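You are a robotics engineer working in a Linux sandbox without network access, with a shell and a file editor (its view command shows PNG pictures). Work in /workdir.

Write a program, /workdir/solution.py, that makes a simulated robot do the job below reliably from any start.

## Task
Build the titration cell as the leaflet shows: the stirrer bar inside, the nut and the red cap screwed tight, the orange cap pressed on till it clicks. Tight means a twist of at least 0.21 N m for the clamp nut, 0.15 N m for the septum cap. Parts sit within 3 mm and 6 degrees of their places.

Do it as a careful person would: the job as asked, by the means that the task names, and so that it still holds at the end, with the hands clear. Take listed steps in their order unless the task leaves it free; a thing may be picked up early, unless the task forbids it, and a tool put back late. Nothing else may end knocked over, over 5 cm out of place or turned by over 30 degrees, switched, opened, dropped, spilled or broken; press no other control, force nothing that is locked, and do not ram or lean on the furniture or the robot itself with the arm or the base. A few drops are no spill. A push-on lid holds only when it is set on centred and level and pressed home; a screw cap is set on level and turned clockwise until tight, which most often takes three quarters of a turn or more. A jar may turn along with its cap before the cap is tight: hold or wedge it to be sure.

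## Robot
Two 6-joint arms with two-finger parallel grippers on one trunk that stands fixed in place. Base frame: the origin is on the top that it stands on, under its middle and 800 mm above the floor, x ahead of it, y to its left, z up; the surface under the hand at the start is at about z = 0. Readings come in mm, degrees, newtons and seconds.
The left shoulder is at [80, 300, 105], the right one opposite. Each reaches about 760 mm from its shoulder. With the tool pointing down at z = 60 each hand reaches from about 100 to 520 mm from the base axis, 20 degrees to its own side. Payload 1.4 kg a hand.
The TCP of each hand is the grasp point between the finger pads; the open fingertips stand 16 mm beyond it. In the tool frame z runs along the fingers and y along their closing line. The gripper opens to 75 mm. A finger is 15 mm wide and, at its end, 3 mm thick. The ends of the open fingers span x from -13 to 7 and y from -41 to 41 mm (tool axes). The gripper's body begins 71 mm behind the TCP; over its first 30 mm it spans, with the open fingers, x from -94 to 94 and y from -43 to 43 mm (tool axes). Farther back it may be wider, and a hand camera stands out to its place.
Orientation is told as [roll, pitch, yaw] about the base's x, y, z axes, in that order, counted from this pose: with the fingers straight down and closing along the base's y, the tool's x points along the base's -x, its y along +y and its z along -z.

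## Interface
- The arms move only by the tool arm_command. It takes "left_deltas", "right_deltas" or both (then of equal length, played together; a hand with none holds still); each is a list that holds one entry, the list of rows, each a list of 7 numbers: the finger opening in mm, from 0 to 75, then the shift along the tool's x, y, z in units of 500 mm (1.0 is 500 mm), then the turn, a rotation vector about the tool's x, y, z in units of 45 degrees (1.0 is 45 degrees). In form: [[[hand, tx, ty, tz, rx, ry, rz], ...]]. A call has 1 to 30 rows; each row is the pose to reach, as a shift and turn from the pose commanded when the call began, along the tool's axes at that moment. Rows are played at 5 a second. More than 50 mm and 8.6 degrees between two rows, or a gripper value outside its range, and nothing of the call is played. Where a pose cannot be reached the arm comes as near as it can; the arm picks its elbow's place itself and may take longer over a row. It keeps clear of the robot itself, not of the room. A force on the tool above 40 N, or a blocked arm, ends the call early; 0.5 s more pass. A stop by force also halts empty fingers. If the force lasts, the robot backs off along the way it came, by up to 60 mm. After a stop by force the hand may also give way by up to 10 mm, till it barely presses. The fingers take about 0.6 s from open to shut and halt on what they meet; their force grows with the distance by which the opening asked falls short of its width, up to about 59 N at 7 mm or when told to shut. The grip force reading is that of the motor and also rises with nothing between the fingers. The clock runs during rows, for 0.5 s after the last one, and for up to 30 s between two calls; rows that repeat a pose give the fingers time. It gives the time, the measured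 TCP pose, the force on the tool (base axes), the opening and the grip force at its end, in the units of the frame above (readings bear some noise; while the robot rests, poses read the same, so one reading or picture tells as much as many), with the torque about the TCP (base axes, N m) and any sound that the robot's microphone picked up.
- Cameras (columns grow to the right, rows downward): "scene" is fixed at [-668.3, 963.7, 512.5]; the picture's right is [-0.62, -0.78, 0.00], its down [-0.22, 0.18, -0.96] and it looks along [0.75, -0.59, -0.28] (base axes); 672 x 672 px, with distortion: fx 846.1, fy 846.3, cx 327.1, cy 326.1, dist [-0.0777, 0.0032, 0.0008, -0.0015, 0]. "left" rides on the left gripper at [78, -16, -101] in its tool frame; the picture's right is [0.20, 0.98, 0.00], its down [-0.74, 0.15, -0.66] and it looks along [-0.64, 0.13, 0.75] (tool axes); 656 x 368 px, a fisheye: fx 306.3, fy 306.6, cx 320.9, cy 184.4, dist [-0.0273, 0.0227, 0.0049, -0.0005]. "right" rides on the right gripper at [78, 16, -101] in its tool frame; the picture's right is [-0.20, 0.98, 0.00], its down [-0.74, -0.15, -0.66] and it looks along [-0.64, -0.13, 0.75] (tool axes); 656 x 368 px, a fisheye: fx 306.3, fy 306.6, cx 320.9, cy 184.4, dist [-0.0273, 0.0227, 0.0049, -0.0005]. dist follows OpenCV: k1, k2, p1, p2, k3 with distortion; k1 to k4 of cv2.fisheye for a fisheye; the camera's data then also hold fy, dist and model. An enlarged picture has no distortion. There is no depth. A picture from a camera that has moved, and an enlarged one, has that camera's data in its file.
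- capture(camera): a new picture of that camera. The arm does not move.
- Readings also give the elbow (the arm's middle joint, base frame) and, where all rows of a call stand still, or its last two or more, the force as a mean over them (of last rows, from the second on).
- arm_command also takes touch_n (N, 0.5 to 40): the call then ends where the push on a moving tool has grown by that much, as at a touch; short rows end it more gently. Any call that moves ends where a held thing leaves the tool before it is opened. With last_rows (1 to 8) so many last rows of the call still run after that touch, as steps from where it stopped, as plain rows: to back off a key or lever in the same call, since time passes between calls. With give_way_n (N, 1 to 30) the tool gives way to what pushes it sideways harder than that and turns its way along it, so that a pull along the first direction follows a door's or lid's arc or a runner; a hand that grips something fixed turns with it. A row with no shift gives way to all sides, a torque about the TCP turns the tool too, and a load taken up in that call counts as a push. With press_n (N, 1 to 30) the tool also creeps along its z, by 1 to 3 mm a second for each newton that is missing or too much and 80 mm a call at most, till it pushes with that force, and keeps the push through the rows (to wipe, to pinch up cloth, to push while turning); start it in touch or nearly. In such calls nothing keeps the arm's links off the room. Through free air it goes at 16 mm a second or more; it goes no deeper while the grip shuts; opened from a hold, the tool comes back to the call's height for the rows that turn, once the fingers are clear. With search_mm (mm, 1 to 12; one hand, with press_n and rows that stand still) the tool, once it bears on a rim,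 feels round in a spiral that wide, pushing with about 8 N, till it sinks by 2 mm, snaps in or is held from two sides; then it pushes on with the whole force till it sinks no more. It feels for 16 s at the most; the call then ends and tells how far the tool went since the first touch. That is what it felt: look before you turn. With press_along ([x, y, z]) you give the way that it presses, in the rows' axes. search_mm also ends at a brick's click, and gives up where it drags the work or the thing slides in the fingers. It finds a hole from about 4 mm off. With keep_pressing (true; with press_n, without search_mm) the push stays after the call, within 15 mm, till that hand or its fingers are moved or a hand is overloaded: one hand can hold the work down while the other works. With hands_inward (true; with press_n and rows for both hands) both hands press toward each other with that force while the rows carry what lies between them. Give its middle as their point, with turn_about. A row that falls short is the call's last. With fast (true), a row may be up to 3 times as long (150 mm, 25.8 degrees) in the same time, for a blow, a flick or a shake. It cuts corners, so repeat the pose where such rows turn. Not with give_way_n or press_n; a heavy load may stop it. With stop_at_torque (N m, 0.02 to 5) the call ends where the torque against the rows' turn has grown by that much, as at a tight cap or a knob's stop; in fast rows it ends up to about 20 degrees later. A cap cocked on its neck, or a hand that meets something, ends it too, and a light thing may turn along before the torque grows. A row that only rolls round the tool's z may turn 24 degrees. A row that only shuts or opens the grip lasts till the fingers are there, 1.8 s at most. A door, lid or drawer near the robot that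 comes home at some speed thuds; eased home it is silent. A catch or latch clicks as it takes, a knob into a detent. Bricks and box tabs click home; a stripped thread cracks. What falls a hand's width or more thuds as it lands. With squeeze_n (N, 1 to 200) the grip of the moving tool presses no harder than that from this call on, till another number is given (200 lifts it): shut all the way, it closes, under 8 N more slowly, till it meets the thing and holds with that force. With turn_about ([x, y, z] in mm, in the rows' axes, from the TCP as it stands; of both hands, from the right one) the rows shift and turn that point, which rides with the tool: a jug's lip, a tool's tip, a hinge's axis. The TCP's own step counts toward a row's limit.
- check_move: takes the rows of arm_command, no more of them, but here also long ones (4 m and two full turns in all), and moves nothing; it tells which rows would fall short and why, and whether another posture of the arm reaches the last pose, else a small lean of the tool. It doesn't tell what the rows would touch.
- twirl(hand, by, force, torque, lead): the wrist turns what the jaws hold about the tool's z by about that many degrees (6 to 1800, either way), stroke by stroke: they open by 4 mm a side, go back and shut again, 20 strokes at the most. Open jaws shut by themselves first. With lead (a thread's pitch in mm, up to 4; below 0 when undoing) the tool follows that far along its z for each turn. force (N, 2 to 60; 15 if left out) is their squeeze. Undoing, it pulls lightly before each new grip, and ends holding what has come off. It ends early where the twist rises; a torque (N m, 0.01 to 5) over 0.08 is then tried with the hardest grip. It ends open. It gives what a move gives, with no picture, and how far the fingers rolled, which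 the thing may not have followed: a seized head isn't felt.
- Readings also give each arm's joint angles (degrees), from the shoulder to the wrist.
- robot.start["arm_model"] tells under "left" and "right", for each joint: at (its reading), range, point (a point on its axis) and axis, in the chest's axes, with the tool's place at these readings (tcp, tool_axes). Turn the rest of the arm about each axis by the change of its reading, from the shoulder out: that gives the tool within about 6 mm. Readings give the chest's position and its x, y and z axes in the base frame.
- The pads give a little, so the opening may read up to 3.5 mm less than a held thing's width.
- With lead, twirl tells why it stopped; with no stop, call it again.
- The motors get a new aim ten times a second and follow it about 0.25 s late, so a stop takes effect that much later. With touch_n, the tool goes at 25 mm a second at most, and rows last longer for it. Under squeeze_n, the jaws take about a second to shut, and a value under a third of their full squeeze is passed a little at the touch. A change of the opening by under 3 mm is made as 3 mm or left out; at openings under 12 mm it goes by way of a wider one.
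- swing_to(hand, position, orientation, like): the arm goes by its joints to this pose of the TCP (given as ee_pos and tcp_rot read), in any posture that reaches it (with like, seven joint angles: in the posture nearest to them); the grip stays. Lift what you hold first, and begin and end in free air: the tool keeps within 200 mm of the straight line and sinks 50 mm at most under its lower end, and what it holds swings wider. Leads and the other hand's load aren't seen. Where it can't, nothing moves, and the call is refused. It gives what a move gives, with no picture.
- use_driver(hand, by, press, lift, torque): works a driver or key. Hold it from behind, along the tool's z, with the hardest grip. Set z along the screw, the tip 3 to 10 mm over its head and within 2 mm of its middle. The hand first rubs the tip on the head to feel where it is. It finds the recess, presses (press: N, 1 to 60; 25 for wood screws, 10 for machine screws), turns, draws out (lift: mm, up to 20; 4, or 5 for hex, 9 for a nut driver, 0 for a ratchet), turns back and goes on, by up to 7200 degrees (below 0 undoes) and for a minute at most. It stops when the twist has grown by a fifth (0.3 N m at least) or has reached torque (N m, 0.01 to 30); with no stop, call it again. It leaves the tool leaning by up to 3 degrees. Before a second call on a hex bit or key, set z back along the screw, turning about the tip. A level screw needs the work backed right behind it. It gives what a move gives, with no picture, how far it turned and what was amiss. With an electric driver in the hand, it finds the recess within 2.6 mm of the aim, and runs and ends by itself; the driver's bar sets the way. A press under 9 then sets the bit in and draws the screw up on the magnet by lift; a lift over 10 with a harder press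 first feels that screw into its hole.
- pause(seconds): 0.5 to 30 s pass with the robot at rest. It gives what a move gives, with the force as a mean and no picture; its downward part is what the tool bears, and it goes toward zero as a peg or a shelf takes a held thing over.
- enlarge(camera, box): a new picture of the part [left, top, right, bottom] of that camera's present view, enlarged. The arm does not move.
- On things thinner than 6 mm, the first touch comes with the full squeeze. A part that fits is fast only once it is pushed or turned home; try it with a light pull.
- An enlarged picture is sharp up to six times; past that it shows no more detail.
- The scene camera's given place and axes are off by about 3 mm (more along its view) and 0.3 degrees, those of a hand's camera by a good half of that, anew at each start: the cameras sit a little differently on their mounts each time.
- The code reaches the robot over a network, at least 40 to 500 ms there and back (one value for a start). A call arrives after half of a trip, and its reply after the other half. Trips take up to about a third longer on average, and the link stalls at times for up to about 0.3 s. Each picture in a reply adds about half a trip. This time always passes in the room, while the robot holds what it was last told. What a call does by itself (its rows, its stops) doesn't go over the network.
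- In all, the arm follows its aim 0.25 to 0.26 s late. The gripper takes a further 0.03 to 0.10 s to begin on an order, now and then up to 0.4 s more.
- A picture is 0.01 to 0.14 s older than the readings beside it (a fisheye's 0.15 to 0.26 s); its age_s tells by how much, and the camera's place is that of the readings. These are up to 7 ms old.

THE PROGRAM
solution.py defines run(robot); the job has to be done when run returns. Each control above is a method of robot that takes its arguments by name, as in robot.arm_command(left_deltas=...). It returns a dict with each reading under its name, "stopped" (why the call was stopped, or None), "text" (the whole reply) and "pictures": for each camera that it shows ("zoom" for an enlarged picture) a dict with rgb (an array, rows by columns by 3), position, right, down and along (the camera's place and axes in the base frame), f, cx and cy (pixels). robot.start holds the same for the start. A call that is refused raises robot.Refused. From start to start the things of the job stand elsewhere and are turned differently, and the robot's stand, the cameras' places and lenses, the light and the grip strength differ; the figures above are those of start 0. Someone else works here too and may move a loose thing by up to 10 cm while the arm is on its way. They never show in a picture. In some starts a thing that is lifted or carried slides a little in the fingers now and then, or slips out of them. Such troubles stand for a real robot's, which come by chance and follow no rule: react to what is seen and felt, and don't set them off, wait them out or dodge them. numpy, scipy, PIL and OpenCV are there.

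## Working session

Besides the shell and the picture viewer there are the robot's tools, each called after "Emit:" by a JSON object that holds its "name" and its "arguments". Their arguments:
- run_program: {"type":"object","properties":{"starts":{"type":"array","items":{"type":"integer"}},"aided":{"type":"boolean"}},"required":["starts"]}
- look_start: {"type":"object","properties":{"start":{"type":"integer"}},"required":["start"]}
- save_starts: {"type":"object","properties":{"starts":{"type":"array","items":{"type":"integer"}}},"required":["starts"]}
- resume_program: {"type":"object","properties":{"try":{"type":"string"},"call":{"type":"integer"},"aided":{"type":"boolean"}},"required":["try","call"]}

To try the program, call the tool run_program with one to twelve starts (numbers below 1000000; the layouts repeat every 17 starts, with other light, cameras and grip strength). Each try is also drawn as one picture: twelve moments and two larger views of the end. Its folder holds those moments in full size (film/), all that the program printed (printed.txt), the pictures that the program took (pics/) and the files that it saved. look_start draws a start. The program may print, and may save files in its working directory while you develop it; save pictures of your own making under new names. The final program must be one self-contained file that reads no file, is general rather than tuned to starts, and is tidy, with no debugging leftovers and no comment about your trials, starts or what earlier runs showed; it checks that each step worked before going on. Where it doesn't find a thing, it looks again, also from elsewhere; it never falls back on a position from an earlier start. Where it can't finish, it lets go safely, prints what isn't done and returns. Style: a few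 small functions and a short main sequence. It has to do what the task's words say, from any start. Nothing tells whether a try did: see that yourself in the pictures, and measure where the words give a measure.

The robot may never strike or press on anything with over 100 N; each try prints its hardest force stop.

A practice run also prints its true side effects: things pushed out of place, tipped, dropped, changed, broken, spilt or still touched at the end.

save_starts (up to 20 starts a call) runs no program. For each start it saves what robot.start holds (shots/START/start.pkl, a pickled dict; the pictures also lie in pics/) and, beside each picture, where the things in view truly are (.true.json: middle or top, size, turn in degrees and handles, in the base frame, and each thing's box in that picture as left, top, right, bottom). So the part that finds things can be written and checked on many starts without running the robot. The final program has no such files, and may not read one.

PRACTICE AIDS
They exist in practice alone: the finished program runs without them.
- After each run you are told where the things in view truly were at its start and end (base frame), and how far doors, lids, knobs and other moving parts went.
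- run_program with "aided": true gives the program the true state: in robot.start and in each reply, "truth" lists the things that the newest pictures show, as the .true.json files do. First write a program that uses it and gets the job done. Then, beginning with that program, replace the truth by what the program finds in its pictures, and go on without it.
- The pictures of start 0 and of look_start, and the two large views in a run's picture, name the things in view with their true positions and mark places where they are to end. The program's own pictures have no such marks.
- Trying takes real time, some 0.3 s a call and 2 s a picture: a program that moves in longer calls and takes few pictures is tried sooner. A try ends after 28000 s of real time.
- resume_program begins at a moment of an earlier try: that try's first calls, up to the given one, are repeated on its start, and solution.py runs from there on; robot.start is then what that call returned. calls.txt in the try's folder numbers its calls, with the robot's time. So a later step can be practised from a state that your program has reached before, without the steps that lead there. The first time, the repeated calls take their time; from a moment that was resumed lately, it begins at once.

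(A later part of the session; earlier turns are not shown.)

```bash
cd /workdir && cat src/60_planning.py src/70_rig.py
```

```text
# ---------------------------------------------------------------- planning

LEANS = np.array([-110, -100, -85, -70, -60, -45, -25, -12, 0, 8, 16, 22, 28, 34, 40, 46, 52, 60, 70, 80,
                  95, 110, 130, 145])  # angles between the fingers and a part's axis
BEARINGS = np.arange(0, 360, 10)
FINGER_CLOUDS = {sign: np.vstack([p[p[:, 2] > -12] for p in [skin(solids, 3)]]
                                 + [p[p[:, 2] <= -12] for p in [skin(solids, 10)]])
                 for sign, solids in FINGERS.items()}
PALM_CLOUDS = {side: skin(solids, 14) for side, solids in PALMS.items()}
AIRS = (12, 6, 4)  # by how much the fingers open wider than a part to take it, the less where room is short
SLACK = 8  # and to leave it
ASLANT = 15  # the least tilt at which the stirrer bar is let go, so that it lies down under the electrodes
HOVER = 12  # how high a part is held over the one that takes it before it goes down
ROUTE_LIFTS = [(0, 0), (0, 25), (25, 0), (15, 15), (30, 30), (45, 45), (30, 90), (90, 30), (90, 90)]
SIGHTS = unit([(-0.42, 0, 1), (-0.6, 1.1, 1), (-0.6, -1.1, 1)])  # lines of sight that pass the fingers


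class Mishap(Exception):
    """A step went wrong and may be tried anew."""


class Stuck(Exception):
    """A step cannot be done."""


def other(side):
    return "left" if side == "right" else "right"


def hand_cloud(side, opening):
    return np.vstack([FINGER_CLOUDS[sign] + [0, sign * opening / 2, 0] for sign in FINGERS] + [PALM_CLOUDS[side]])


def arm_cloud(bends):
    """Points around the links beyond the shoulder, for a stack of postures."""
    spine = np.concatenate([np.linspace(bends[:, i], bends[:, i + 1], n, axis=1)[:, skip:]
                            for i, (n, skip) in enumerate(((9, 5), (3, 1), (9, 1), (3, 1), (2, 1)))], 1)
    return (spine[:, :, None] + 40 * STAR).reshape(len(bends), -1, 3)


def robot_cloud(world, side, tools):
    tools = np.reshape(tools, (-1, 4, 4))
    return np.vstack([*carry(tools, hand_cloud(side, 50)), *arm_cloud(world.links[side].solve(tools)[2])])


class Room:
    """The obstacles around the hands: the bench, the robot's columns and the things not in a hand."""

    def __init__(self, world, without=(), extra=(), floor=0):
        self.world, self.floor = world, floor
        clouds = [carry(world[name], PARTS[name].cloud) for name in world.things
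                  if name not in without and world.parent[name] not in SIDES]
        self.tree = cKDTree(np.vstack([FIXTURES, *clouds, *extra]))

    def distance(self, points, limit):
        near = self.tree.query(points, distance_upper_bound=limit + 10)[0]
        return np.minimum(near, points[..., 2] + 2 - self.floor)

    def clearance(self, side, tools, cloud, limit):
        """The free gap around a hand and its arm; it counts for less away from the fingertips."""
        allowance = np.clip((-8 - cloud[:, 2]) / 8, 0, 7)
        hand = (self.distance(carry(tools, cloud), limit) - allowance).min(1)
        arm = self.distance(arm_cloud(self.world.links[side].solve(tools)[2]), limit + 15).min(1) - 15
        return np.minimum(np.minimum(hand, arm), limit)

    def rate(self, side, tools, opening, rise=(0, 0, 0), wanted=6):
        """How well a hand gets into each of the poses along `rise`: 1 is at ease, 0 not at all."""
        score, cloud = np.ones(len(tools)), hand_cloud(side, opening)
        stations = [pose(np.multiply(rise, share)) for share in ((0, 1, 0.25, 0.55) if np.any(rise) else (0,))]
        for station in stations:
            room = self.world.links[side].solve(station @ tools, self.world.flaws[side][:6])[1]
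            score = np.minimum(score, (room - 3) / 9)
        for station in stations:
            on = score > 0
            if on.any():
                gaps = self.clearance(side, station @ tools[on], cloud, wanted)
                score[on] = np.minimum(score[on], (gaps / wanted - 0.3) / 0.7)
        return np.maximum(score, 0)


def grasp(part, lean, bearing, pad=PAD):
    """A tool pose in the part's frame with the part's axis running through the middle of the pads."""
    down = np.array([np.sin(np.radians(lean)), 0, np.cos(np.radians(lean))])
    below = max((corner - pad) @ down for corner in ([7, 0, 15.5], [-4, 0, 15.5]))
    return leaning(part.tips + UP * below if lean < 120 else part.middle, bearing, lean) @ pose(-pad)


def upright(T):
    return T[2, 2] > 0.8


def lying(part):
    return pose(UP * part.width / 2, rot([0, 90, 0])) @ pose(-np.array(part.tips))


def levelled(part, T):
    """The pose of a round part spun about its axis so that its y is level."""
    if not part.round:
        return T
    y = unit(np.cross(UP, T[:3, 2])) if abs(T[2, 2]) < 0.99 else unit(np.cross(T[:3, 2], [1, 0, 0]))
    return pose(T[:3, 3], np.c_[np.cross(y, T[:3, 2]), y, T[:3, 2]])


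def grasps(part, pad=PAD):
    return np.array([grasp(part, lean, bearing, pad) for lean in LEANS for bearing in BEARINGS])


def rate_holds(room, side, name, T, tools, air, seated=False):
    """Scores for tool poses that take a part at a pose, or that push it into its seat and leave it."""
    part = PARTS[name]
    scores = room.rate(side, tools, part.width + air, UP * lift_of(name, T), 6 if air >= SLACK else 3)
    for i in np.flatnonzero(scores) if seated and part.push else ():
        scores[i] *= np.clip(room.world.links[side].most_push(tools[i], T[:3, 3]) / part.push, 0, 1) ** 8
    for snag in room.world.snags[side]:
        scores *= np.clip(0.3 + (((tools - snag) / [1, 1, 1, 120]) ** 2).sum((1, 2)), 0, 1)
    return scores


def in_sight(world, side, name, T, tools):
    """The share of a part at a pose that the hand's camera sees as it comes down to each tool pose."""
    part, eyes = PARTS[name], (tools @ world.local[side + " camera"])[:, :3, 3]
    bodies = [(PARTS[thing].solids, world[thing]) for thing in world.things
              if thing != name and norm((world[thing] - T)[:2, 3]) < PARTS[thing].size + 160]
    points = carry(T, part.tips + circle(3) * part.width / 2)
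    return 1 - np.mean([hidden(point, eyes + UP * z, bodies) for point in points for z in (0, 40)], 0)


def rate_grasps(world, name, T, pad, air, seated=False):
    """Scores for all grasps of a part at a pose, by side, lean and bearing."""
    part, tools = PARTS[name], T @ grasps(PARTS[name], pad)
    room = Room(world, [name], [] if part.round else [carry(T, part.cloud)])
    scores = np.array([rate_holds(room, side, name, T, tools, air, seated)
                       * (1 if seated else 0.3 + 0.7 * in_sight(world, side, name, T, tools)) for side in SIDES])
    ease = (1 - 0.004 * abs(LEANS - 18)) * (abs(LEANS) <= (80 if seated else 180))
    return scores.reshape(len(SIDES), len(LEANS), -1) * ease[:, None]


def middle_best(scores):
    """The best bearing, and of equally good ones the one with the best neighbours."""
    around = sum(0.05 / k * (np.roll(scores, k) + np.roll(scores, -k)) for k in range(1, 9))
    return np.argmax(scores + around * (scores > 0))


def common_grasp(part, pick, place):
    """The best grasp for both ends of a move: its score, side, lean and bearing."""
    if part.round:
        place = place.max(2, keepdims=True)
    both = np.minimum(pick, place) + 0.05 * pick * place
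    s, k, _ = np.unravel_index(both.argmax(), both.shape)
    b = middle_best(pick[s, k]) if part.round else both[s, k].argmax()
    return both.max(), list(SIDES)[s], LEANS[k], BEARINGS[b]


def seat_pose(world, name):
    return world[PARTS[name].host] @ pose(PARTS[name].seat)


def lift_of(name, T):
    """How far a part has to rise to be free of the bench, of its holder or of its seat."""
    if T[2, 3] > 55:
        return max(PARTS[name].travel + HOVER, 30)
    return 40 + (50 - T[2, 3] if upright(T) and PARTS[name].foot and T[2, 3] > 3 else 0)


def free_spots(room, radius, sides):
    """Bare places on the bench that suit the given hands, the handiest first."""
    spots = np.array([(x, y, 12) for x in range(140, 461, 20) for y in range(-440, 441, 20)], float)
    free = room.tree.query(spots)[0] - max(radius, 15)
    cost = sum(abs(norm(spots[:, :2] - (60, 300 * SIDES[side]), axis=1) - 300) ** 2 / 100 for side in sides)
    cost = np.where(free > 25, cost + 4 * np.maximum(80 - free, 0), np.inf)
    for _ in range(2):
        spot = spots[cost.argmin()]
        if np.isfinite(cost.min()):
            yield spot * [1, 1, 0]
        cost[norm(spots - spot, axis=1) < 90] = np.inf


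def stopovers(world, name, T, pick, place):
    """Resting poses on the bench to try between a part's place and its seat."""
    part, sides = PARTS[name], [list(SIDES)[scores.max((1, 2)).argmax()] for scores in (pick, place)]
    radius = norm(carry(np.eye(4) if upright(T) else lying(part), part.hull)[:, :2], axis=1).max()
    for spot in free_spots(Room(world, [name]), radius, sides):
        for turn in () if part.foot else (0,) if part.round else (0, 90, 45, 135):
            yield pose(spot) @ spin(turn)
        for turn in () if upright(T) else (0, 90, 180, 270):
            yield pose(spot) @ spin(turn) @ lying(part)


def plan_move(world, name):
    """How to take a part: the side, the grasp in its frame, the fingers' opening and, if its seat
    cannot be reached with any grasp that gets at it, a pose on the bench where it can be taken anew."""
    part, T = PARTS[name], levelled(PARTS[name], world[name])
    pad = PAD if upright(T) else PAD_END
    place = rate_grasps(world, name, levelled(part, seat_pose(world, name)), pad, SLACK, True)
    if name == BAR:
        place = np.stack([place[:, abs(LEANS - lean) >= ASLANT].max(1) for lean in LEANS], 1)
    if part.twist:
        place = 0.2 * place + 0.8 * np.min([np.roll(place, k, 2) for k in range(-2, 3)], 0)
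    for air in AIRS:
        pick = rate_grasps(world, name, T, pad, air)
        if pick.max() > 0.25:
            break
    best, stopover = common_grasp(part, pick, place), None
    for rest in stopovers(world, name, T, pick, place) if best[0] < 0.25 else ():
        there = rate_grasps(world, name, rest, pad, AIRS[0])
        first = common_grasp(part, pick, there)
        score = 0.7 * min(first[0], common_grasp(part, there, place)[0])
        if score > best[0]:
            best, stopover = (score, *first[1:]), rest
        if best[0] > 0.4:
            break
    if best[0] <= 0:
        raise Mishap(f"no way to bring the {name} to its place")
    return best[1], inv(world[name]) @ T @ grasp(part, *best[2:], pad), part.width + air, stopover


def holding_turn(world, side, name, T, seated):
    """The turn of a part's pose that suits the hand that holds it."""
    part, held = PARTS[name], world.local[name]
    turns = np.array([spin(b) for b in (BEARINGS if part.round else [0])])
    if name == BAR and seated:
        turns = np.array([turn for turn in grasps(part) @ held if angle(turn[:3, 2], UP) > ASLANT - 3])
    scores = rate_holds(Room(world), side, name, T, T @ turns @ inv(held), SLACK if seated else AIRS[0], seated)
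    return turns[middle_best(scores)]


def routes(world, side, goal, load=()):
    """Rows of readings that take a hand to a pose, high and clear of everything, the best first."""
    link, room = world.links[side], Room(world)
    other_arm = cKDTree(robot_cloud(world, other(side), world[other(side)]))
    cloud = np.vstack([hand_cloud(side, world.opening[side])[::4], *load])
    ends = link.solve(np.array([world.read[side], world.reading_for(side, goal)]))[0]
    truly = world[side] @ inv(world.read[side]), goal @ inv(world.reading_for(side, goal))

    def raised(q, by):
        q = np.clip(q, link.range[:, 0] + 6, link.range[:, 1] - 6)
        return np.r_[q[0], link.raised(0, 0)[1:5], q[5]] if by > 50 else q - [0, by, 0, 0, 0, 0]

    def walk(up, down):
        stops = [ends[0], raised(ends[0], up), raised(ends[1], down), ends[1]]
        steps = [np.linspace(a, b, int(np.max(abs(b - a) * [1, 1, 1, 0.7, 0.7, 0.5]) / 4) + 2)[1:]
                 for a, b in zip(stops, stops[1:]) if norm(b - a) > 0]
        reads = np.array([link.forward(q)[0] for q in np.vstack([ends[0], *steps])])
        tools = np.where(np.arange(len(reads))[:, None, None] < len(reads) / 2, *truly) @ reads
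        off_axis = norm((carry(reads, link.crank[None])[:, 0] - link.base)[:, :2], axis=1)
        body = np.hstack([carry(tools, cloud), arm_cloud(link.solve(tools)[2])])
        apart = other_arm.query(body, distance_upper_bound=70)[0].min(1).clip(0, 70) - 25
        gaps = np.minimum.reduce([room.clearance(side, tools, cloud, 35), off_axis - 55, apart])
        lacking = max(min(10, gaps[0] - 1, gaps[-1] - 1) - gaps.min(), min(10, apart[0] + 7) - apart.min(), 0)
        moves = np.diff(tools[:, :3, 3], axis=0)
        low = body[1:, :, 2].min(1) < 140
        cost = norm(moves, axis=1).sum() + 4 * norm(moves[low, :2], axis=1).sum() + 3 * (35 - gaps).sum()
        return lacking, cost, reads

    ways = sorted((walk(*lifts) for lifts in ROUTE_LIFTS), key=lambda way: way[:2])
    return [reads for lacking, _, reads in ways[:4] if lacking < 10]


def viewpoint(world, side, targets, distance, keep_off=(), unlike=(), without=None, bodies=(), floor=0):
    """A pose from which a hand's camera sees the target points, from another side than given eyes."""
    middle, camera = np.mean(targets, 0), world.local[side + " camera"][:3, 3]
    attitudes = [leaning((0, 0, 0), bearing, lean) for lean in range(0, 61, 12) for bearing in range(0, 360, 15)]
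    tools, sights, ranges = map(np.array, zip(*itertools.product(attitudes, SIGHTS, (0.8, 1, 1.25, 1.6))))
    rays = np.einsum("nij,nj->ni", tools[:, :3, :3], sights)
    eyes = middle - rays * distance * ranges[:, None]
    tools[:, :3, 3] = eyes - tools[:, :3, :3] @ camera
    score = Room(world, extra=keep_off, floor=floor).rate(side, tools, 75, wanted=55)
    score *= np.exp(-((rays[:, 2] + 0.65) / 0.5) ** 2 - abs(np.log(ranges)) - 0.5 * abs(sights[:, 1]))
    for eye in unlike:
        score *= np.clip(norm(np.cross(rays, unit(middle - eye)), axis=1) + 0.1, 0, 0.95)
    best, choice = 0, None
    for i in np.argsort(-score):
        if score[i] <= best:
            break
        screens = world.screens(eyes[i], middle, 30, without) + list(bodies)
        score[i] *= (1 - 0.95 * hidden(eyes[i], np.array(targets), screens).mean()) ** 2
        for cloud in keep_off:
            offsets = cloud - eyes[i]
            nearer = offsets @ rays[i] < norm(middle - eyes[i]) - 70
            score[i] *= np.clip(norm(np.cross(offsets[nearer], rays[i]), axis=1).min(initial=50) / 25, 0.1, 1)
        if score[i] > best:
            best, choice = score[i], tools[i]
    return choice


# ---------------------------------------------------------------- moving and looking

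def line(A, B, mm, degrees=5):
    step = gap(A, B)
    count = int(max(norm(step[:3]) / mm, norm(step[3:]) / degrees)) + 1
    return [nudged(A, step * (k + 1) / count) for k in range(count)]


class Rig:
    """The robot, steered in the frame in which its cameras see the things."""

    def __init__(self, robot):
        self.robot, self.reply, self.world = robot, robot.start, World(robot.start)
        self.aim, self.grip = dict(self.world.read), {side: 75 for side in SIDES}
        self.heard, self.taken_from = "", None
        self.lenses = {side: View(robot.start["pictures"][side], side + " camera") for side in SIDES}

    def rows(self, side, poses):
        """Poses as the rows of a call, with turns that run on past 180 degrees."""
        R, rows, turn = self.aim[side][:3, :3], [], np.zeros(3)
        for T in poses:
            step = gap(self.aim[side], T)
            turn = min(step[3:], step[3:] - 360 * unit(step[3:]), key=lambda way: norm(way - turn))
            rows.append([self.grip[side], *(step[:3] @ R / 500).tolist(), *(turn @ R / 45).tolist()])
        return {side + "_deltas": [rows]}

    def play(self, side, poses, rest=0, **options):
        """Command a hand through poses, given as readings.  True if it was not stopped."""
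        poses = [T for A, B in zip([self.aim[side], *poses], poses) for T in line(A, B, 30, 5.9)]
        poses += (poses or [self.aim[side]])[-1:] * rest
        for k in range(0, len(poses), 30):
            self.reply = self.robot.arm_command(**self.rows(side, poses[k:k + 30]), **options)
            self.aim[side] = poses[k:k + 30][-1]
            self.heard += "".join(row for row in self.reply["text"].splitlines() if row.startswith("heard"))
            for hand in SIDES:
                self.world.moved(hand, tool_pose(self.reply, hand), self.reply[hand + "_opening"])
            halted = self.reply["stopped"] or "out of reach" in self.reply["text"]
            if halted:
                self.aim[side] = self.world.read[side]
            self.check_hold()
            if halted:
                return False
        return True

    def check_hold(self):
        for side in SIDES:
            for name in self.load(side):
                if self.world.opening[side] < 0.6 * PARTS[name].width - 1:
                    self.world.hand_over(name, None)
                    raise Mishap(f"the {name} slipped out of the fingers")

    def fingers(self, side, opening, **options):
        self.grip[side] = opening
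        self.play(side, [], rest=4, **options)
        return self.world.opening[side]

    def shift(self, side, by, mm=10):
        return self.play(side, line(self.aim[side], shifted(self.aim[side], by), mm), rest=1)

    def settle(self, side, goal, tolerance=0.6, point=PAD, tries=5):
        """Bring a hand through free air to a true pose, till one point of it is within tolerance."""
        wanted = self.world.reading_for(side, goal)
        for k in range(tries):
            self.aim[side] = read = self.world.read[side]
            error = gap(read, wanted)
            if norm(carry(read, point) - carry(wanted, point)) < tolerance and norm(error[3:]) < 1.5 * tolerance:
                break
            if not self.play(side, line(read, nudged(read, error * (0.8 if k else 1)), 10, 3), rest=2):
                return False
        return True

    def load(self, side):
        return [name for name in self.world.things if self.world.parent[name] == side]

    def can_pass(self, side, reads, then):
        """Whether the robot says that a hand gets along a route, and from its end to some true poses."""
        poses = [*reads[::-(len(reads) // 24 + 1)][::-1][1:], *(self.world.reading_for(side, T) for T in then)]
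        return "short" not in self.robot.check_move(**self.rows(side, poses))["text"]

    def travel(self, side, goal, then=(), rehearse=True):
        """Take a hand to a true pose, high over everything.  True if it got there."""
        load = [carry(self.world.local[name], PARTS[name].cloud[::12]) for name in self.load(side)]
        self.aim[side] = self.world.read[side]
        for reads in routes(self.world, side, goal, load):
            if rehearse and not self.can_pass(side, reads, then):
                continue
            if self.play(side, reads[1:], rest=2):
                return True
            got_to = np.argmin([norm(gap(self.world.read[side], read)) for read in reads])
            self.play(side, reads[max(got_to - 3, 0):got_to][::-1], rest=1)
            break
        return False

    def park(self, side, turret=40, roll=-70):
        """Hold a hand high; by default out of the way, with its camera turned to the middle of the bench."""
        link = self.world.links[side]
        read = link.forward(link.raised(turret, roll))[0]
        for rehearse in (True, False):
            if norm(gap(self.world.read[side], read)) > 15:
                if self.travel(side, self.world.true_tool(side, read)[0], rehearse=rehearse):
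                    break

    def reach(self, side, goal, then=()):
        """Travel to a pose, if need be with the other hand ever farther out of the way."""
        for turret in (40, 100):
            if self.travel(side, goal, then):
                return True
            self.park(other(side), turret)
        return self.travel(side, goal, then)

    def picture(self, side, points=None):
        """What a hand's camera sees, enlarged around some points if given."""
        lens = self.lenses[side]
        lens.T = self.world[side + " camera"]
        uv = np.zeros((0, 2)) if points is None else lens.project(points)
        uv = uv[lens.inside(uv, -20)]
        if len(uv):
            half = np.clip(np.ptp(uv, axis=0).max() / 2 + 10, 55, 180)
            middle = np.clip((uv.min(0) + uv.max(0)) / 2, half, lens.size - half)
            frame = np.r_[middle - half, middle + half].astype(int).tolist()
            picture = self.robot.enlarge(camera=side, box=frame)["pictures"]["zoom"]
        else:
            picture = self.robot.capture(camera=side)["pictures"][side]
        view = View(picture, side + " camera")
        view.T, view.cast = lens.T, lens.cast
        return view

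    def look(self, side, name, least=SEEN, strict=False):
        """Measure a thing in a new picture; True if it was seen."""
        margin = 0.6 * STAR[:, None] * self.world.reach(name, side + " camera")
        points = np.vstack(carry(self.world[name], PARTS[name].hull) + margin)
        return self.world.measure(self.picture(side, points), name, least, strict)
```

```bash
cd /workdir && cat src/75_finding.py
```

```text
# ---------------------------------------------------------------- finding things

HUES = {"red": (2, 9, 0.25), "orange": (23.5, 8, 0.3), "green": (137, 25, 0.22), "blue": (222, 7, 0.45),
        "yellow": (44, 10, 0.3), "brass": (48, 17, 0.25), "tan": (42, 20, 0.1), "pale blue": (208, 8, 0.2)}
POSTS = [(10, 60), (-40, 90), (-60, 110), (-20, -90), (10, -110)]  # turret and roll of the raised hand
HOLDERS = ["electrode holder", "stopper holder"]
LARGE = ["lid", "stand", *HOLDERS]
SMALL = [name for colour in [*HUES, "grey"] for name in STEPS if PARTS[name].round and PARTS[name].colour == colour]


def bench(cell, height=0):
    """A grid of places over the bench."""
    x, y = np.meshgrid(np.arange(-80, 720, cell), np.arange(-720, 720, cell), indexing="ij")
    return np.dstack([x, y, np.full(x.shape, height)]).astype(float)


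def from_above(view, image, places):
    """The values of an image at those of the places that are near enough to the camera."""
    values = cv2.remap(np.float32(image), np.float32(view.project(places)), None, cv2.INTER_LINEAR)
    return values * (norm(places - view.eye, axis=2) < 600)


def tint(view, colour):
    """How well each pixel has a colour (0 to 1), with the camera's cast taken out."""
    hue, saturation, value = cv2.split(cv2.cvtColor(np.float32(view.smooth / view.cast / 255), cv2.COLOR_RGB2HSV))
    if colour in HUES:
        middle, width, least = HUES[colour]
        glare = 0.6 * ((middle + 60) % 120 - 60) * (view.smooth.max(2) > 240)  # glare shifts the hue this way
        off = wrap(hue - middle) - np.clip(wrap(hue - middle), np.minimum(glare, 0), np.maximum(glare, 0))
        return np.exp(-(off / width) ** 4) * np.clip((saturation - least) / 0.08 + 0.5, 0, 1)
    if colour in ("white", "paper"):
        strength = (value - 0.33) / 0.15
    else:
        around = cv2.medianBlur(np.uint8(np.clip(value * 255, 0, 255)), 21) / 255
        strength = (abs(np.log((value + 0.05) / (around + 0.05))) - 0.04) / 0.7
    return np.float32(np.clip(strength, 0, 1) * np.clip((0.3 - saturation) / 0.1, 0, 1))


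def silhouette(view, clouds):
    """The pixels within the outline of any of some convex clouds."""
    mask = np.zeros(view.rgb.shape[:2], np.uint8)
    for points in clouds:
        points = points[(points - view.eye) @ view.T[:3, 2] > 5]
        if len(points) > 2:
            cv2.fillConvexPoly(mask, cv2.convexHull(np.int32(np.clip(view.project(points), -9e3, 9e3).round())), 1)
    return mask


def pieces(bodies):
    return [carry(T, solid.rough) for solids, T in bodies for solid in solids]


def uncovered(world, view, colour="grey"):
    """The pixels that show neither the robot nor a known thing that could pass for this colour."""
    unlike = {"grey": [], "white": [], "pale blue": [], "paper": ["leaflet"]}.get(colour, ["stand", *HOLDERS])
    bodies = [(PARTS[name].solids, world[name]) for name in world.things if name not in unlike]
    return 1 - cv2.dilate(silhouette(view, pieces(bodies + world.both_arms() + MOUNTS)), np.ones((5, 5)))


def spots(world, view, part):
    """Places where a picture shows a patch of a part's colour and size, the clearest first."""
    cell = max(2, part.mark_radius / 5)
    places, radius = bench(cell, part.mark[2] + part.foot), part.mark_radius / cell
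    free = uncovered(world, view, part.colour)
    plan, shown = (from_above(view, image, places) for image in (tint(view, part.colour) * free, free))
    middle, around = (cv2.GaussianBlur(plan, (0, 0), k * radius) for k in (0.6, 1.6))
    score = (middle - 1.3 * around) * (cv2.GaussianBlur(shown, (0, 0), 0.6 * radius) > 0.6)
    peaks = (score == cv2.dilate(score, np.ones((int(2 * radius) | 1,) * 2))) & (score > 0.06)
    return places[peaks][np.argsort(-score[peaks])]


def likeness(world, view, part, T):
    """How well a part's colour fills its outline and stays inside it (at most 1)."""
    paint, free = tint(view, part.colour), uncovered(world, view, part.colour)
    inside = silhouette(view, [carry(T, part.paint)])
    width = int(0.2 * np.sqrt(inside.sum())) + 1
    around = cv2.dilate(inside, np.ones((2 * width + 1,) * 2)) * (1 - inside)
    return (((2 * paint - 1) * inside - paint * around) * free).sum() / ((inside * free).sum() + 20)


def rests(name):
    """The ways in which a thing may rest, each with the doubt in its tilt and turn."""
    part = PARTS[name]
    if not part.round:
        return [([spin(a) for a in range(0, 360, 10)], (0.2, 0.2, 10))]
    return [([pose(UP * part.foot)], (1, 1, 1) if part.foot else (0.2, 0.2, 1)),
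            ([spin(a) @ lying(part) for a in range(0, 360, 15)], (5, 5, 10))]


def on_ray(eye, point, height):
    return eye + (point - eye) * (height - eye[2]) / (point[2] - eye[2])


def recognise(world, view, name, spot):
    """Fit a thing to a spot of its colour.  If edges and colour speak for it, it becomes known."""
    part, best = PARTS[name], (0.62, None, None)
    for poses, degrees in rests(name):
        guesses = [shifted(T, on_ray(view.eye, spot, mark[2]) - mark) for T in poses for mark in [carry(T, part.mark)]]
        view.screens = world.screens(view.eye, spot, 2 * part.size) + world.both_arms()
        for T in seek(view, part.solids, guesses, 4 + part.mark_radius * 0.7, 0.3 + part.size / 50, 4):
            place = on_ray(view.eye, T[:3, 3], poses[0][2, 3])
            prior = pose(place, T[:3, :3]), spread((50, 50, 1 if place[2] > 3 else 0.2), degrees)
            world.put(name, *prior)
            (share, lesson), shown = world.match(view, name, True, 1 + part.size / 25), world.shows(view, name)
            world.forget(name)
            if share > 0.42 and shown > (0.5 if part.round else 0.8):
                plain = name == "lid" or part.colour in ("white", "grey")
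                colour = 0.1 if plain else likeness(world, view, part, nudged(prior[0], lesson[2]))
                evidence = share + colour * (0.1 if name in HOLDERS else 0.3) - (0 if upright(T) else 0.05)
                LOG.append((name, share, colour, shown, nudged(prior[0], lesson[2]), evidence))
                if colour >= 0.1 and evidence > best[0]:
                    best = (evidence, prior, lesson)
    if best[1]:
        world.put(name, *best[1])
        world.learn(*best[2])


LOG = []


def missing(world, names):
    return [name for name in names if not world.knows(name)]


def scan(rig, side, names):
    """Correct an arm's flaws by the large things that its camera sees, then look for the named things."""
    world, view = rig.world, rig.picture(side)
    for name in filter(world.knows, LARGE):
        if world.shows(view, name) > 0.6 and norm(world[name][:3, 3] - view.eye) < 600:
            world.measure(view, name, CLEAR, True)
    for name in missing(world, names):
        part, view.T = PARTS[name], world[view.camera]
        for spot in spots(world, view, part)[:3 if part.round else 5]:
            if not world.knows(name):
                around = spot + STAR * (norm(part.hull - part.mark, axis=1).max() + 10)
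                recognise(world, rig.picture(side, around) if part.round else view, name, spot)
    view.T = world[view.camera]
    return view


def tour(rig):
    """Take each hand, held high, through its posts; yields the side at each of them."""
    for side in SIDES:
        rig.grip[side] = 10
        for post in POSTS:
            rig.park(side, *post)
            yield side
        rig.park(side)


def place_leaflet(world, sightings):
    """Find the pose at which the leaflet looks white in all pictures, and the bench around it does not."""
    slope = np.linspace((0, -91, 7), (0, 30, 180), 10)
    inside = [*np.linspace((-204, -91, 7), (204, -91, 7), 20), *(slope + (204, 0, 0)), *(slope - (204, 0, 0))]
    outside = [*np.linspace((-204, -106, 0), (204, -106, 0), 20), *(slope + (218, 0, 0)), *(slope - (218, 0, 0))]
    best = np.array([540.0, 0, -90])
    for span, count in (((130, 600, 15), (21, 61, 7)), ((14, 60, 5), (9, 25, 9))):
        tries = best + np.array(list(itertools.product(*map(np.linspace, np.negative(span), span, count))))
        places = carry(np.array([pose((x, y, 0)) @ spin(turn) for x, y, turn in tries]), np.array(inside + outside))
        white, shown = sum(np.array([from_above(view, image, places) for image in images]) for view, *images in sightings)
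        score = (2 * white - shown) / (shown + 1) @ np.repeat([1, -0.7], 40) / 68
        best = tries[score.argmax()]
    LOG.append(score.max())
    if score.max() > 0.1:
        world.put("leaflet", pose((*best[:2], 0)) @ spin(best[2]), spread(3, 1))


def survey(rig):
    """Find everything.  The large things come first, as they show the arms' flaws and hide the others."""
    world = rig.world
    for names, then in ((LARGE, []), (LARGE, LARGE), (SMALL, SMALL)):
        sightings = []
        for side in tour(rig):
            view = scan(rig, side, names)
            free = uncovered(world, view, "paper")
            sightings.append((view, tint(view, "paper") * free, free))
        place_leaflet(world, sightings)
        search(rig, then)
    for name in world.things:
        if not upright(world[name]):
            tell_ends(rig, name)


def visit(rig, points, eyes, name=None):
    """Take a hand to where it sees some points, from high up and unlike earlier eyes.  Returns its side."""
    world = rig.world
    for side in sorted(SIDES, key=lambda side: -SIDES[side] * points[:, 1].mean()):
        rig.park(other(side))
        keep_off = [robot_cloud(world, other(side), world[other(side)])]
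        goal = viewpoint(world, side, points, 300, keep_off, eyes[-2:], name, floor=105)
        rig.grip[side] = 10
        if goal is not None and rig.travel(side, goal):
            eyes.append(world[side + " camera"][:3, 3])
            return side
    return None


def search(rig, names, near=None):
    """Look from ever new places, first around a given one, till each named thing is seen from two sides."""
    world, places = rig.world, bench(20, 10)
    need = np.float32(norm(places[..., :2] - (60, 0), axis=2) < 620) * (places[..., 0] < 590)
    if near is not None:
        need += 100 * np.exp(-(norm(places[..., :2] - near[:2], axis=2) / 110) ** 2)
    need *= Room(world).tree.query(places)[0] > 5
    eyes, doubtful = [], list(names)
    for _ in range(30):
        for name in filter(world.knows, list(doubtful)):
            if inspect(rig, name):
                doubtful.remove(name)
            else:
                world.forget(name)
        if not doubtful:
            break
        target = places.reshape(-1, 3)[cv2.GaussianBlur(need, (0, 0), 2.5).argmax()]
        side = visit(rig, target + circle(6) * 30, eyes)
        if side:
            view = scan(rig, side, names)
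            near_enough = norm(places - view.eye, axis=2) < 480
            need *= 1 - 0.85 * from_above(view, uncovered(world, view), places) * near_enough
        need *= 1 - 0.6 * np.float32(norm(places - target, axis=2) < 60)


def inspect(rig, name):
    """Look at where a thing should be, if need be from a second side.  False if it is not there."""
    world, part = rig.world, PARTS[name]
    eyes = [world[side + " camera"][:3, 3] for side in SIDES]
    for _ in range(2):
        side = visit(rig, carry(world[name], part.cloud[::len(part.cloud) // 20]), eyes, name)
        if side is None or rig.look(side, name, CLEAR if name in HOLDERS else FOUND, True):
            return True
    return False


def tell_ends(rig, name):
    """See from three sides whether a part that has fallen is the other way round than it seemed."""
    world, part, T = rig.world, PARTS[name], rig.world[name]
    flipped = T @ pose(part.mark, rot([180, 0, 0])) @ pose(-part.mark)
    ways = [T, shifted(flipped, -UP * carry(flipped, part.hull)[:, 2].min())]
    eyes, votes, around = [], np.array([0.1, 0]), np.vstack([carry(way, part.hull) for way in ways])
    for _ in range(3):
        side = visit(rig, around[::8], eyes, name)
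        if side:
            view = rig.picture(side, around)
            for k, way in enumerate(ways):
                world.put(name, way, spread((4, 4, 1), 3))
                votes[k] += world.match(view, name, True)[0]
    world.put(name, ways[votes.argmax()], spread((4, 4, 1), 3))
    inspect(rig, name)


def find_again(rig, name, near):
    """Search for a thing that is not where it was: a large one from the posts, a small one from nearby."""
    world = rig.world
    world.forget(name)
    for side in () if PARTS[name].round else tour(rig):
        scan(rig, side, [name])
        if world.knows(name):
            break
    search(rig, [name], near)
```

```bash
cd /workdir && cat src/80_skills.py src/90_main.py
```

```text
# ---------------------------------------------------------------- taking and leaving

FIRM, LIGHT = 200, 12  # the squeeze to hold with, and one at which the fingers slip before a thread suffers


def check_stand(rig):
    """Make sure that the stand, the largest obstacle, has not moved, if any camera faces it."""
    facing = [side for side in SIDES if rig.world.shows(rig.lenses[side], "stand") > 0.6]
    if facing and not any(rig.look(side, "stand", 0.4) for side in facing):
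        raise Mishap("the stand is not where it was")


def approach(rig, name):
    """Plan how to take a part and go over it.  Grasps that the robot itself is in the way of are ruled out."""
    world = rig.world
    for _ in range(12):
        side, held, opening, stopover = plan_move(world, name)
        tool = world[name] @ held
        rig.park(other(side))
        rig.fingers(side, opening)
        around = [shifted(tool, by) for by in circle(5) * 3]
        if rig.reach(side, shifted(tool, UP * lift_of(name, world[name])), around):
            return side, held, stopover
        world.snags[side].append(tool)
    raise Mishap(f"no hand gets at the {name}")


def grab(rig, side, name, held):
    """Come down on a part, looking at it on the way, and shut the fingers at a pose in its frame."""
    world = rig.world
    check_stand(rig)
    for height in (lift_of(name, world[name]), 14, 0):
        if not rig.settle(side, shifted(world[name] @ held, UP * height), 1.0):
            raise Mishap(f"the {side} hand does not get at the {name}")
        if not rig.look(side, name) and (height > 14 or world.shows(rig.lenses[side], name) > 0.5):
            raise Mishap(f"the {name} is not where it was")
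    rig.settle(side, world[name] @ held, 0.7)
    rig.taken_from = world.read[side], inv(world[side]) @ world[name]
    pinch(rig, side, name, FIRM)
    centre_in_hand(world, side, name)


def take(rig, name):
    """Pick a part up, by way of stopovers on the bench if it needs them.  Returns the hand."""
    world = rig.world
    for _ in range(4):
        side, held, stopover = approach(rig, name)
        grab(rig, side, name, held)
        rig.shift(side, UP * lift_of(name, world[name]), 5)
        allow_slip(world, name)
        rig.look(side, name)
        if stopover is None:
            return side
        set_down(rig, side, name, stopover @ holding_turn(world, side, name, stopover, False))
    raise Mishap(f"no hold on the {name} suits its seat")


def pinch(rig, side, name, squeeze):
    if abs(rig.fingers(side, 0, squeeze_n=squeeze) - PARTS[name].width + 1.5) > 4:
        raise Mishap(f"the fingers missed the {name}")


def at_grip(world, name, mm, degrees):
    """The doubt of a held part that may have shifted, and turned about the spot where it is held."""
    arm = lever(-world.local[name][:3, :3] @ PARTS[name].tips)
    return arm @ spread(mm, degrees) @ arm.T


def centre_in_hand(world, side, name):
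    """The fingers have drawn a part into their middle plane, and it moves with them."""
    world.hand_over(name, side)
    world.loosen(name, at_grip(world, name, (0.3, 3, 0.3), (3, 1, 3)))
    T = world.local[name]
    axis, grip = T[:3, 2], carry(T, PARTS[name].tips)
    rows = np.array([[0, 1, 0, 0, 0, 0], [0, 0, 0, *np.cross(axis, [0, 1, 0])]]) @ lever(grip - T[:3, 3])
    world.constrain(name, rows, [-grip[1], -np.degrees(axis[1])], [0.15, 0.4])


def allow_slip(world, name):
    """Allow for a held part having slid down or swung between the fingers."""
    down = np.r_[world[world.parent[name]][2, :3] * [1, 0, 1], 0, 0, 0]
    world.loosen(name, np.outer(down, down) + at_grip(world, name, (0.25, 0.03, 0.25), (0.1, 1.5, 0.1)))


def lower(rig, side, name, floor, slow_over):
    """Let a held part down till it rests on something or is 3 mm under a height; slowly over another."""
    world = rig.world

    def behind():
        return (world.read[side] - rig.aim[side])[2, 3]

    for _ in range(20):
        height = world[name][2, 3]
        if behind() > 5 or height < floor - 3:
            break
        rig.shift(side, -UP * min(max(height - floor, 0) + 3, 7 if height > slow_over else 20), 1.5)
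    rig.shift(side, UP * max(behind() - 3, 0), 1.5)


def let_go(rig, side, name, parent):
    """Open the fingers and draw them away."""
    world = rig.world
    world.hand_over(name, parent)
    world.loosen(name, spread(1, 1.5))
    rig.aim[side] = world.read[side]
    rig.fingers(side, PARTS[name].width + SLACK, squeeze_n=FIRM)
    rig.shift(side, UP * 28 - world[side][:3, 2] * 10, 5)


def set_down(rig, side, name, rest):
    """Leave a held part at a pose on the bench or in its holder."""
    world = rig.world
    if not rig.reach(side, shifted(rest @ inv(world.local[name]), UP * lift_of(name, rest))):
        raise Mishap(f"the {name} cannot be set down")
    allow_slip(world, name)
    rig.look(side, name)
    rig.settle(side, shifted(rest @ inv(world.local[name]), UP * (lift_of(name, rest) - 22)))
    lower(rig, side, name, rest[2, 3] - 6, 0)
    let_go(rig, side, name, None)
    world.loosen(name, spread((1, 1, 5), 1))
    tilt = swing(world[name][:3, 2], rest[:3, 2])
    world.constrain(name, np.eye(6)[2:5], [rest[2, 3] - world[name][2, 3], *tilt[:2]], [0.2, 0.3, 0.3])


# ---------------------------------------------------------------- fitting in

def off_seat(world, name):
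    """How far a part is beside its seat and over it, and by how much it is turned against it."""
    part, T, seat = PARTS[name], world[name], seat_pose(world, name)
    offset = carry(T - seat, UP * part.travel)
    return norm(offset[:2]), offset[2], angle(T[:3, 2], seat[:3, 2]) if part.round else norm(gap(seat, T)[3:])


def in_seat(world, name, play):
    """Whether a part has entered its seat and is less than `play` over its end."""
    beside, over, turned_by = off_seat(world, name)
    return beside < 3.5 and -3 < over < play and turned_by < 6


def note_seated(world, name):
    """Take in that a part sits in its seat."""
    T = world.local[name]
    misses = [*(PARTS[name].seat - T[:3, 3]), *swing(T[:3, 2], UP)[:2]]
    world.constrain(name, np.eye(6)[:5], misses, [0.3, 0.3, 0.5, 0.5, 0.5])


def post_watcher(rig, side, name, tool):
    """Put the free hand where its camera sees a held part's foot from another side than the working one."""
    world, part = rig.world, PARTS[name]
    eye = carry(tool, world.local[side + " camera"][:3, 3])
    foot = tool @ world.local[name]
    targets = np.vstack([carry(foot, circle(6) * part.width / 2 + UP * z) for z in (-4, 2, 8, 14)])
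    tools = np.array([shifted(tool, UP * z) for z in (-part.travel, 0, 40)])
    keep_off = [robot_cloud(world, side, tools), robot_cloud(world, side, world[side])]
    goal = viewpoint(world, other(side), targets, 230, keep_off, [eye], name, world.arm_bodies(side, tool))
    rig.grip[other(side)] = 75
    return goal is not None and rig.travel(other(side), goal)


def look_at_seat(rig, hands, name):
    """Measure a part and what is built so far.  Returns which of these things were seen."""
    world, seen = rig.world, set()
    built = ["stand"] + [thing for thing in world.things if world.parent[thing] in PARTS and thing != name]
    framed = {name, PARTS[name].host, *(thing for thing in built if PARTS[thing].round)}
    around = np.vstack([carry(world[thing], PARTS[thing].hull) for thing in framed])
    for hand in hands:
        view = rig.picture(hand, around)
        for thing in built:
            least = SEEN if thing == PARTS[name].host else CLEAR
            if world.shows(view, thing) > 0.4 and world.measure(view, thing, least):
                seen.add(thing)
        if world.measure(view, name):
            seen.add(name)
    return seen


def over_seat(world, name, turn, height):
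    """The tool pose that holds a part at a height over the mouth of its seat."""
    return shifted(seat_pose(world, name) @ turn @ inv(world.local[name]), UP * (PARTS[name].travel + height))


def bring(rig, side, name):
    """Carry a part to over its seat.  Returns its spin there, and the hands that watch it."""
    world = rig.world
    turn = holding_turn(world, side, name, seat_pose(world, name), True)
    watched = post_watcher(rig, side, name, over_seat(world, name, turn, 4))
    check_stand(rig)
    if not (watched and rig.travel(side, over_seat(world, name, turn, HOVER))):
        if not rig.reach(side, over_seat(world, name, turn, HOVER)):
            raise Mishap(f"the {name} cannot be brought over its seat")
        watched = post_watcher(rig, side, name, over_seat(world, name, turn, 4))
    return turn, [other(side), side] if watched else [side]


def align(rig, side, name, turn, hands):
    """Line a held part up just over the mouth of its seat."""
    world = rig.world
    entry = (0, 0, 0) if PARTS[name].round else PARTS["clamp nut"].seat  # the lid meets the stud first
    allow_slip(world, name)
    for height in (HOVER, 4, 4):
        rig.settle(side, over_seat(world, name, turn, height), 0.5, carry(world.local[name], entry))
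        if not look_at_seat(rig, hands, name) > {name}:
            raise Mishap(f"the {name} cannot be seen over its seat")
    rig.settle(side, over_seat(world, name, turn, 3), 0.4, carry(world.local[name], entry))


def press(rig, side, point, force):
    """Push straight down at a point, stir a little to overcome friction, and ease off again."""
    start, read = rig.aim[side], rig.world.read[side]
    ramp = [start @ inv(read) @ rig.world.links[side].straining(read, point, f)
            for f in np.linspace(0, force, int(force / 2) + 2)]
    stir = [shifted(ramp[-1], by) for by in circle(6) * 2.5]
    if rig.play(side, ramp[1:] + stir + ramp[-1:], rest=2):
        rig.play(side, ramp[-2::-1], rest=1)
    else:
        rig.play(side, [start], rest=1)


def clicked(rig):
    return "snap" in rig.heard or "click" in rig.heard


def push_home(rig, side, name, hands):
    """Let a part down and push it ever harder, as long as it is in line.  True if it is in."""
    world, part = rig.world, PARTS[name]
    floor = seat_pose(world, name)[2, 3]
    for force in range(0, part.push + 1, 5):
        if force > 10 and len(hands) > 1:
            rig.park(hands.pop(0))
        if force:
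            press(rig, side, world[name][:3, 3], force)
        if not in_seat(world, name, part.rest + 2):
            lower(rig, side, name, floor, floor + part.travel - 5)
        allow_slip(world, name)
        look_at_seat(rig, hands, name)
        beside, over, _ = off_seat(world, name)
        if name == CAP:
            if clicked(rig):
                return True
        elif in_seat(world, name, part.rest + 1) and (part.twist or force >= 10):
            return True
        if beside > 2.2 and over > max(part.travel - 3, part.rest + 2):
            return False
    return in_seat(world, name, 0.5 if name == CAP else part.rest + 2)


def insert(rig, side, name, turn, hands):
    """Get a part that is held over its seat into it, in a few attempts."""
    world, part = rig.world, PARTS[name]
    for _ in range(4):
        align(rig, side, name, turn, hands)
        if push_home(rig, side, name, hands):
            return
        if in_seat(world, name, part.rest + 2):
            break
        rig.shift(side, UP * (part.travel + HOVER - off_seat(world, name)[1]), 3)
        world.unsettle(name)
    raise Mishap(f"the {name} does not go in")


def drop_in(rig, side, name, turn, hands):
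    """Let the stirrer bar go just over the vessel's floor, and feel that it has left the fingers."""
    world = rig.world
    align(rig, side, name, turn, hands)
    if not rig.shift(side, -UP * (PARTS[name].travel + 3), 3):
        raise Mishap(f"the {name} does not go in")
    let_go(rig, side, name, "stand")
    if rig.fingers(side, 0) > 3:
        world.hand_over(name, side)
        raise Mishap(f"the {name} is still in the fingers")
    world.forget(name)


# ---------------------------------------------------------------- screwing

def about(point, degrees):
    return pose(point) @ spin(degrees) @ pose(-point)


def stroke_range(world, side, name):
    """How far the hand can swing clockwise and back about a part's axis, in degrees."""
    room, axis = Room(world, [name]), world[name][:3, 3]
    steps = np.arange(1, 25) * 5
    free = [room.rate(side, np.array([about(axis, way * a) @ world[side] for a in steps]),
                      PARTS[name].width + AIRS[0], -UP * off_seat(world, name)[1]) for way in (-1, 1)]
    return [5 * int(np.cumprod(scores > 0.25).sum()) for scores in free]


def swing_hand(rig, side, axis, degrees, step, **options):
    """Turn the hand's command about an upright axis, keeping the strain that it has."""
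    world, count = rig.world, int(abs(degrees) / step) + 1
    strain = rig.aim[side] @ inv(world.read[side])
    turns = [about(axis, degrees * (k + 1) / count) for k in range(count)]
    return rig.play(side, [strain @ world.reading_for(side, T @ world[side]) for T in turns], rest=1, **options)


def twist(rig, side, axis):
    """The torque (N m) with which a part resists being turned clockwise about its axis."""
    arm = (rig.world[side][:3, 3] - axis) / 1000
    return rig.reply[side + "_torque"][2] + np.cross(arm, rig.reply[side + "_wrist_force"])[2]


def regrip(rig, side, name, hold, squeeze):
    """Open, swing round to a hold given by the tool's pose against the part's origin, and shut again."""
    world = rig.world
    rig.aim[side] = world.read[side]
    rig.fingers(side, PARTS[name].width + AIRS[0])
    swing_hand(rig, side, world[name][:3, 3], gap(world[side], hold)[5], 5.5)
    world.loosen(name, spread((0.3, 0.3, 0.5), 0.3))
    if name not in look_at_seat(rig, [side], name) or off_seat(world, name)[0] > 3.5:
        raise Mishap(f"the {name} came off its thread")
    rig.settle(side, shifted(hold, world[name][:3, 3]), 0.8)
    pinch(rig, side, name, squeeze)


def tighten(rig, side, name, room):
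    """Turn a firmly held part in small steps.  True if it has resisted with well over the twist it needs."""
    axis, needed = rig.world[name][:3, 3], PARTS[name].twist
    turned_by, most, twists = 0, 0, [0, 0]
    while turned_by < (20 if most < 0.09 else room) and most < min(needed + 0.18, twists[-1] + 0.25):
        step = 2 if most < 0.12 else 0.8
        swing_hand(rig, side, axis, -step, 1)
        twists.append(twist(rig, side, axis))
        turned_by, most = turned_by + step, max(most, np.median(twists[-3:]))
    return most > needed + 0.1


def screw(rig, side, name):
    """Run a part down its thread stroke by stroke in a light grip, then tighten it in a firm one."""
    world, part = rig.world, PARTS[name]
    rig.park(other(side))
    ahead, back = stroke_range(world, side, name)
    stroke = min(ahead + back, 120)
    if stroke < 20:
        raise Mishap(f"no room to turn the {name}")
    back = np.clip(stroke / 2, stroke - ahead, back)
    hold = spin(back) @ shifted(world[side], -world[name][:3, 3])
    world.hand_over(name, part.host)
    pinch(rig, side, name, LIGHT)
    degrees = stroke - back
    for _ in range(int(3600 / stroke)):
        axis, rig.aim[side] = world[name][:3, 3], shifted(world.read[side], -UP * 3)
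        free = swing_hand(rig, side, axis, -degrees, 4.5, stop_at_torque=0.2) and twist(rig, side, axis) < 0.17
        if not free or in_seat(world, name, 0.2):
            regrip(rig, side, name, spin(min(15 - stroke / 2, 0)) @ hold, FIRM)
            if tighten(rig, side, name, min(stroke, 15 + stroke / 2, 45)):
                return
        regrip(rig, side, name, hold, LIGHT)
        degrees = stroke
    raise Stuck(f"the {name} does not get tight")


# ---------------------------------------------------------------- the job

def free_hands(rig):
    """Let go of what is in its seat, put back what is not, and take both hands away."""
    world = rig.world
    for side in SIDES:
        for name in rig.load(side):
            if in_seat(world, name, PARTS[name].rest + 2.5):
                let_go(rig, side, name, PARTS[name].host)
        if not rig.load(side):
            rig.aim[side] = world.read[side]
            rig.fingers(side, min(world.opening[side] + SLACK, 75), squeeze_n=FIRM)
        if world[side][2, 3] < 240:
            rig.shift(side, UP * 30 - world[side][:3, 2] * 10, 5)
        rig.park(side)
    for side in SIDES:
        for name in rig.load(side):
            read, held = rig.taken_from
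            set_down(rig, side, name, world.true_tool(side, read)[0] @ held)
            rig.park(side)


def take_stock(rig, name):
    """After a mishap, see where the fixtures and the part now are; the part may have slid into its seat."""
    world, part = rig.world, PARTS[name]
    for fixture in filter(world.knows, ["stand", *HOLDERS]):
        if not inspect(rig, fixture):
            find_again(rig, fixture, world[fixture][:3, 3])
    if not world.knows("stand"):
        raise Stuck("the stand is lost")
    last = world[name][:3, 3] if world.knows(name) else None
    if last is not None and name != BAR and off_seat(world, name)[0] < 15:
        world.put(name, pose(part.seat + UP * part.rest / 2), spread((1, 1, 2 + part.rest / 2), 2), part.host)
        if inspect(rig, name):
            return
    find_again(rig, name, last)
    if not world.knows(name):
        raise Stuck(f"the {name} is lost")
    if part.round and name != BAR and not (part.foot and upright(world[name])):
        tell_ends(rig, name)


def install(rig, name):
    """Take a part, bring it into its seat, fasten it and check that it stays there."""
    world, part = rig.world, PARTS[name]
    if in_seat(world, name, part.rest + 2.5):
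        side, held, _ = approach(rig, name)
        hands = [side]
        grab(rig, side, name, held)
        if not push_home(rig, side, name, hands):
            raise Mishap(f"the {name} does not go in")
    else:
        side = take(rig, name)
        turn, hands = bring(rig, side, name)
        if name == BAR:
            return drop_in(rig, side, name, turn, hands)
        insert(rig, side, name, turn, hands)
    if part.twist:
        screw(rig, side, name)
        hands = [side]
    let_go(rig, side, name, part.host)
    if name == CAP and clicked(rig):
        note_seated(world, name)
    if name not in look_at_seat(rig, hands, name) or not in_seat(world, name, 2.5):
        raise Mishap(f"the {name} does not sit in its place")
    note_seated(world, name)


def persist(rig, name):
    """Install a part; after a mishap, clear the hands, take stock and go on from there."""
    rig.heard = ""
    for attempt in range(6):
        try:
            if attempt:
                free_hands(rig)
                take_stock(rig, name)
            return install(rig, name)
        except Mishap as mishap:
            print(mishap)
            for side in SIDES:
                rig.world.snags[side].append(rig.world[side])
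    raise Stuck(f"the {name} could not be put in place")


def run(robot):
    rig, todo = Rig(robot), list(STEPS)
    try:
        for side in SIDES:
            rig.shift(side, UP * 15)
            rig.park(side)
        survey(rig)
        for name in missing(rig.world, ["stand", *STEPS]):
            raise Stuck(f"the {name} was not found")
        while todo:
            persist(rig, todo[0])
            print("in place:", todo.pop(0))
    except (Stuck, Mishap, robot.Refused) as trouble:
        print(f"{trouble}; not done: {', '.join(todo)}")
    try:
        free_hands(rig)
    except (Mishap, robot.Refused) as trouble:
        print(f"{trouble}; the hands may not be clear")
```

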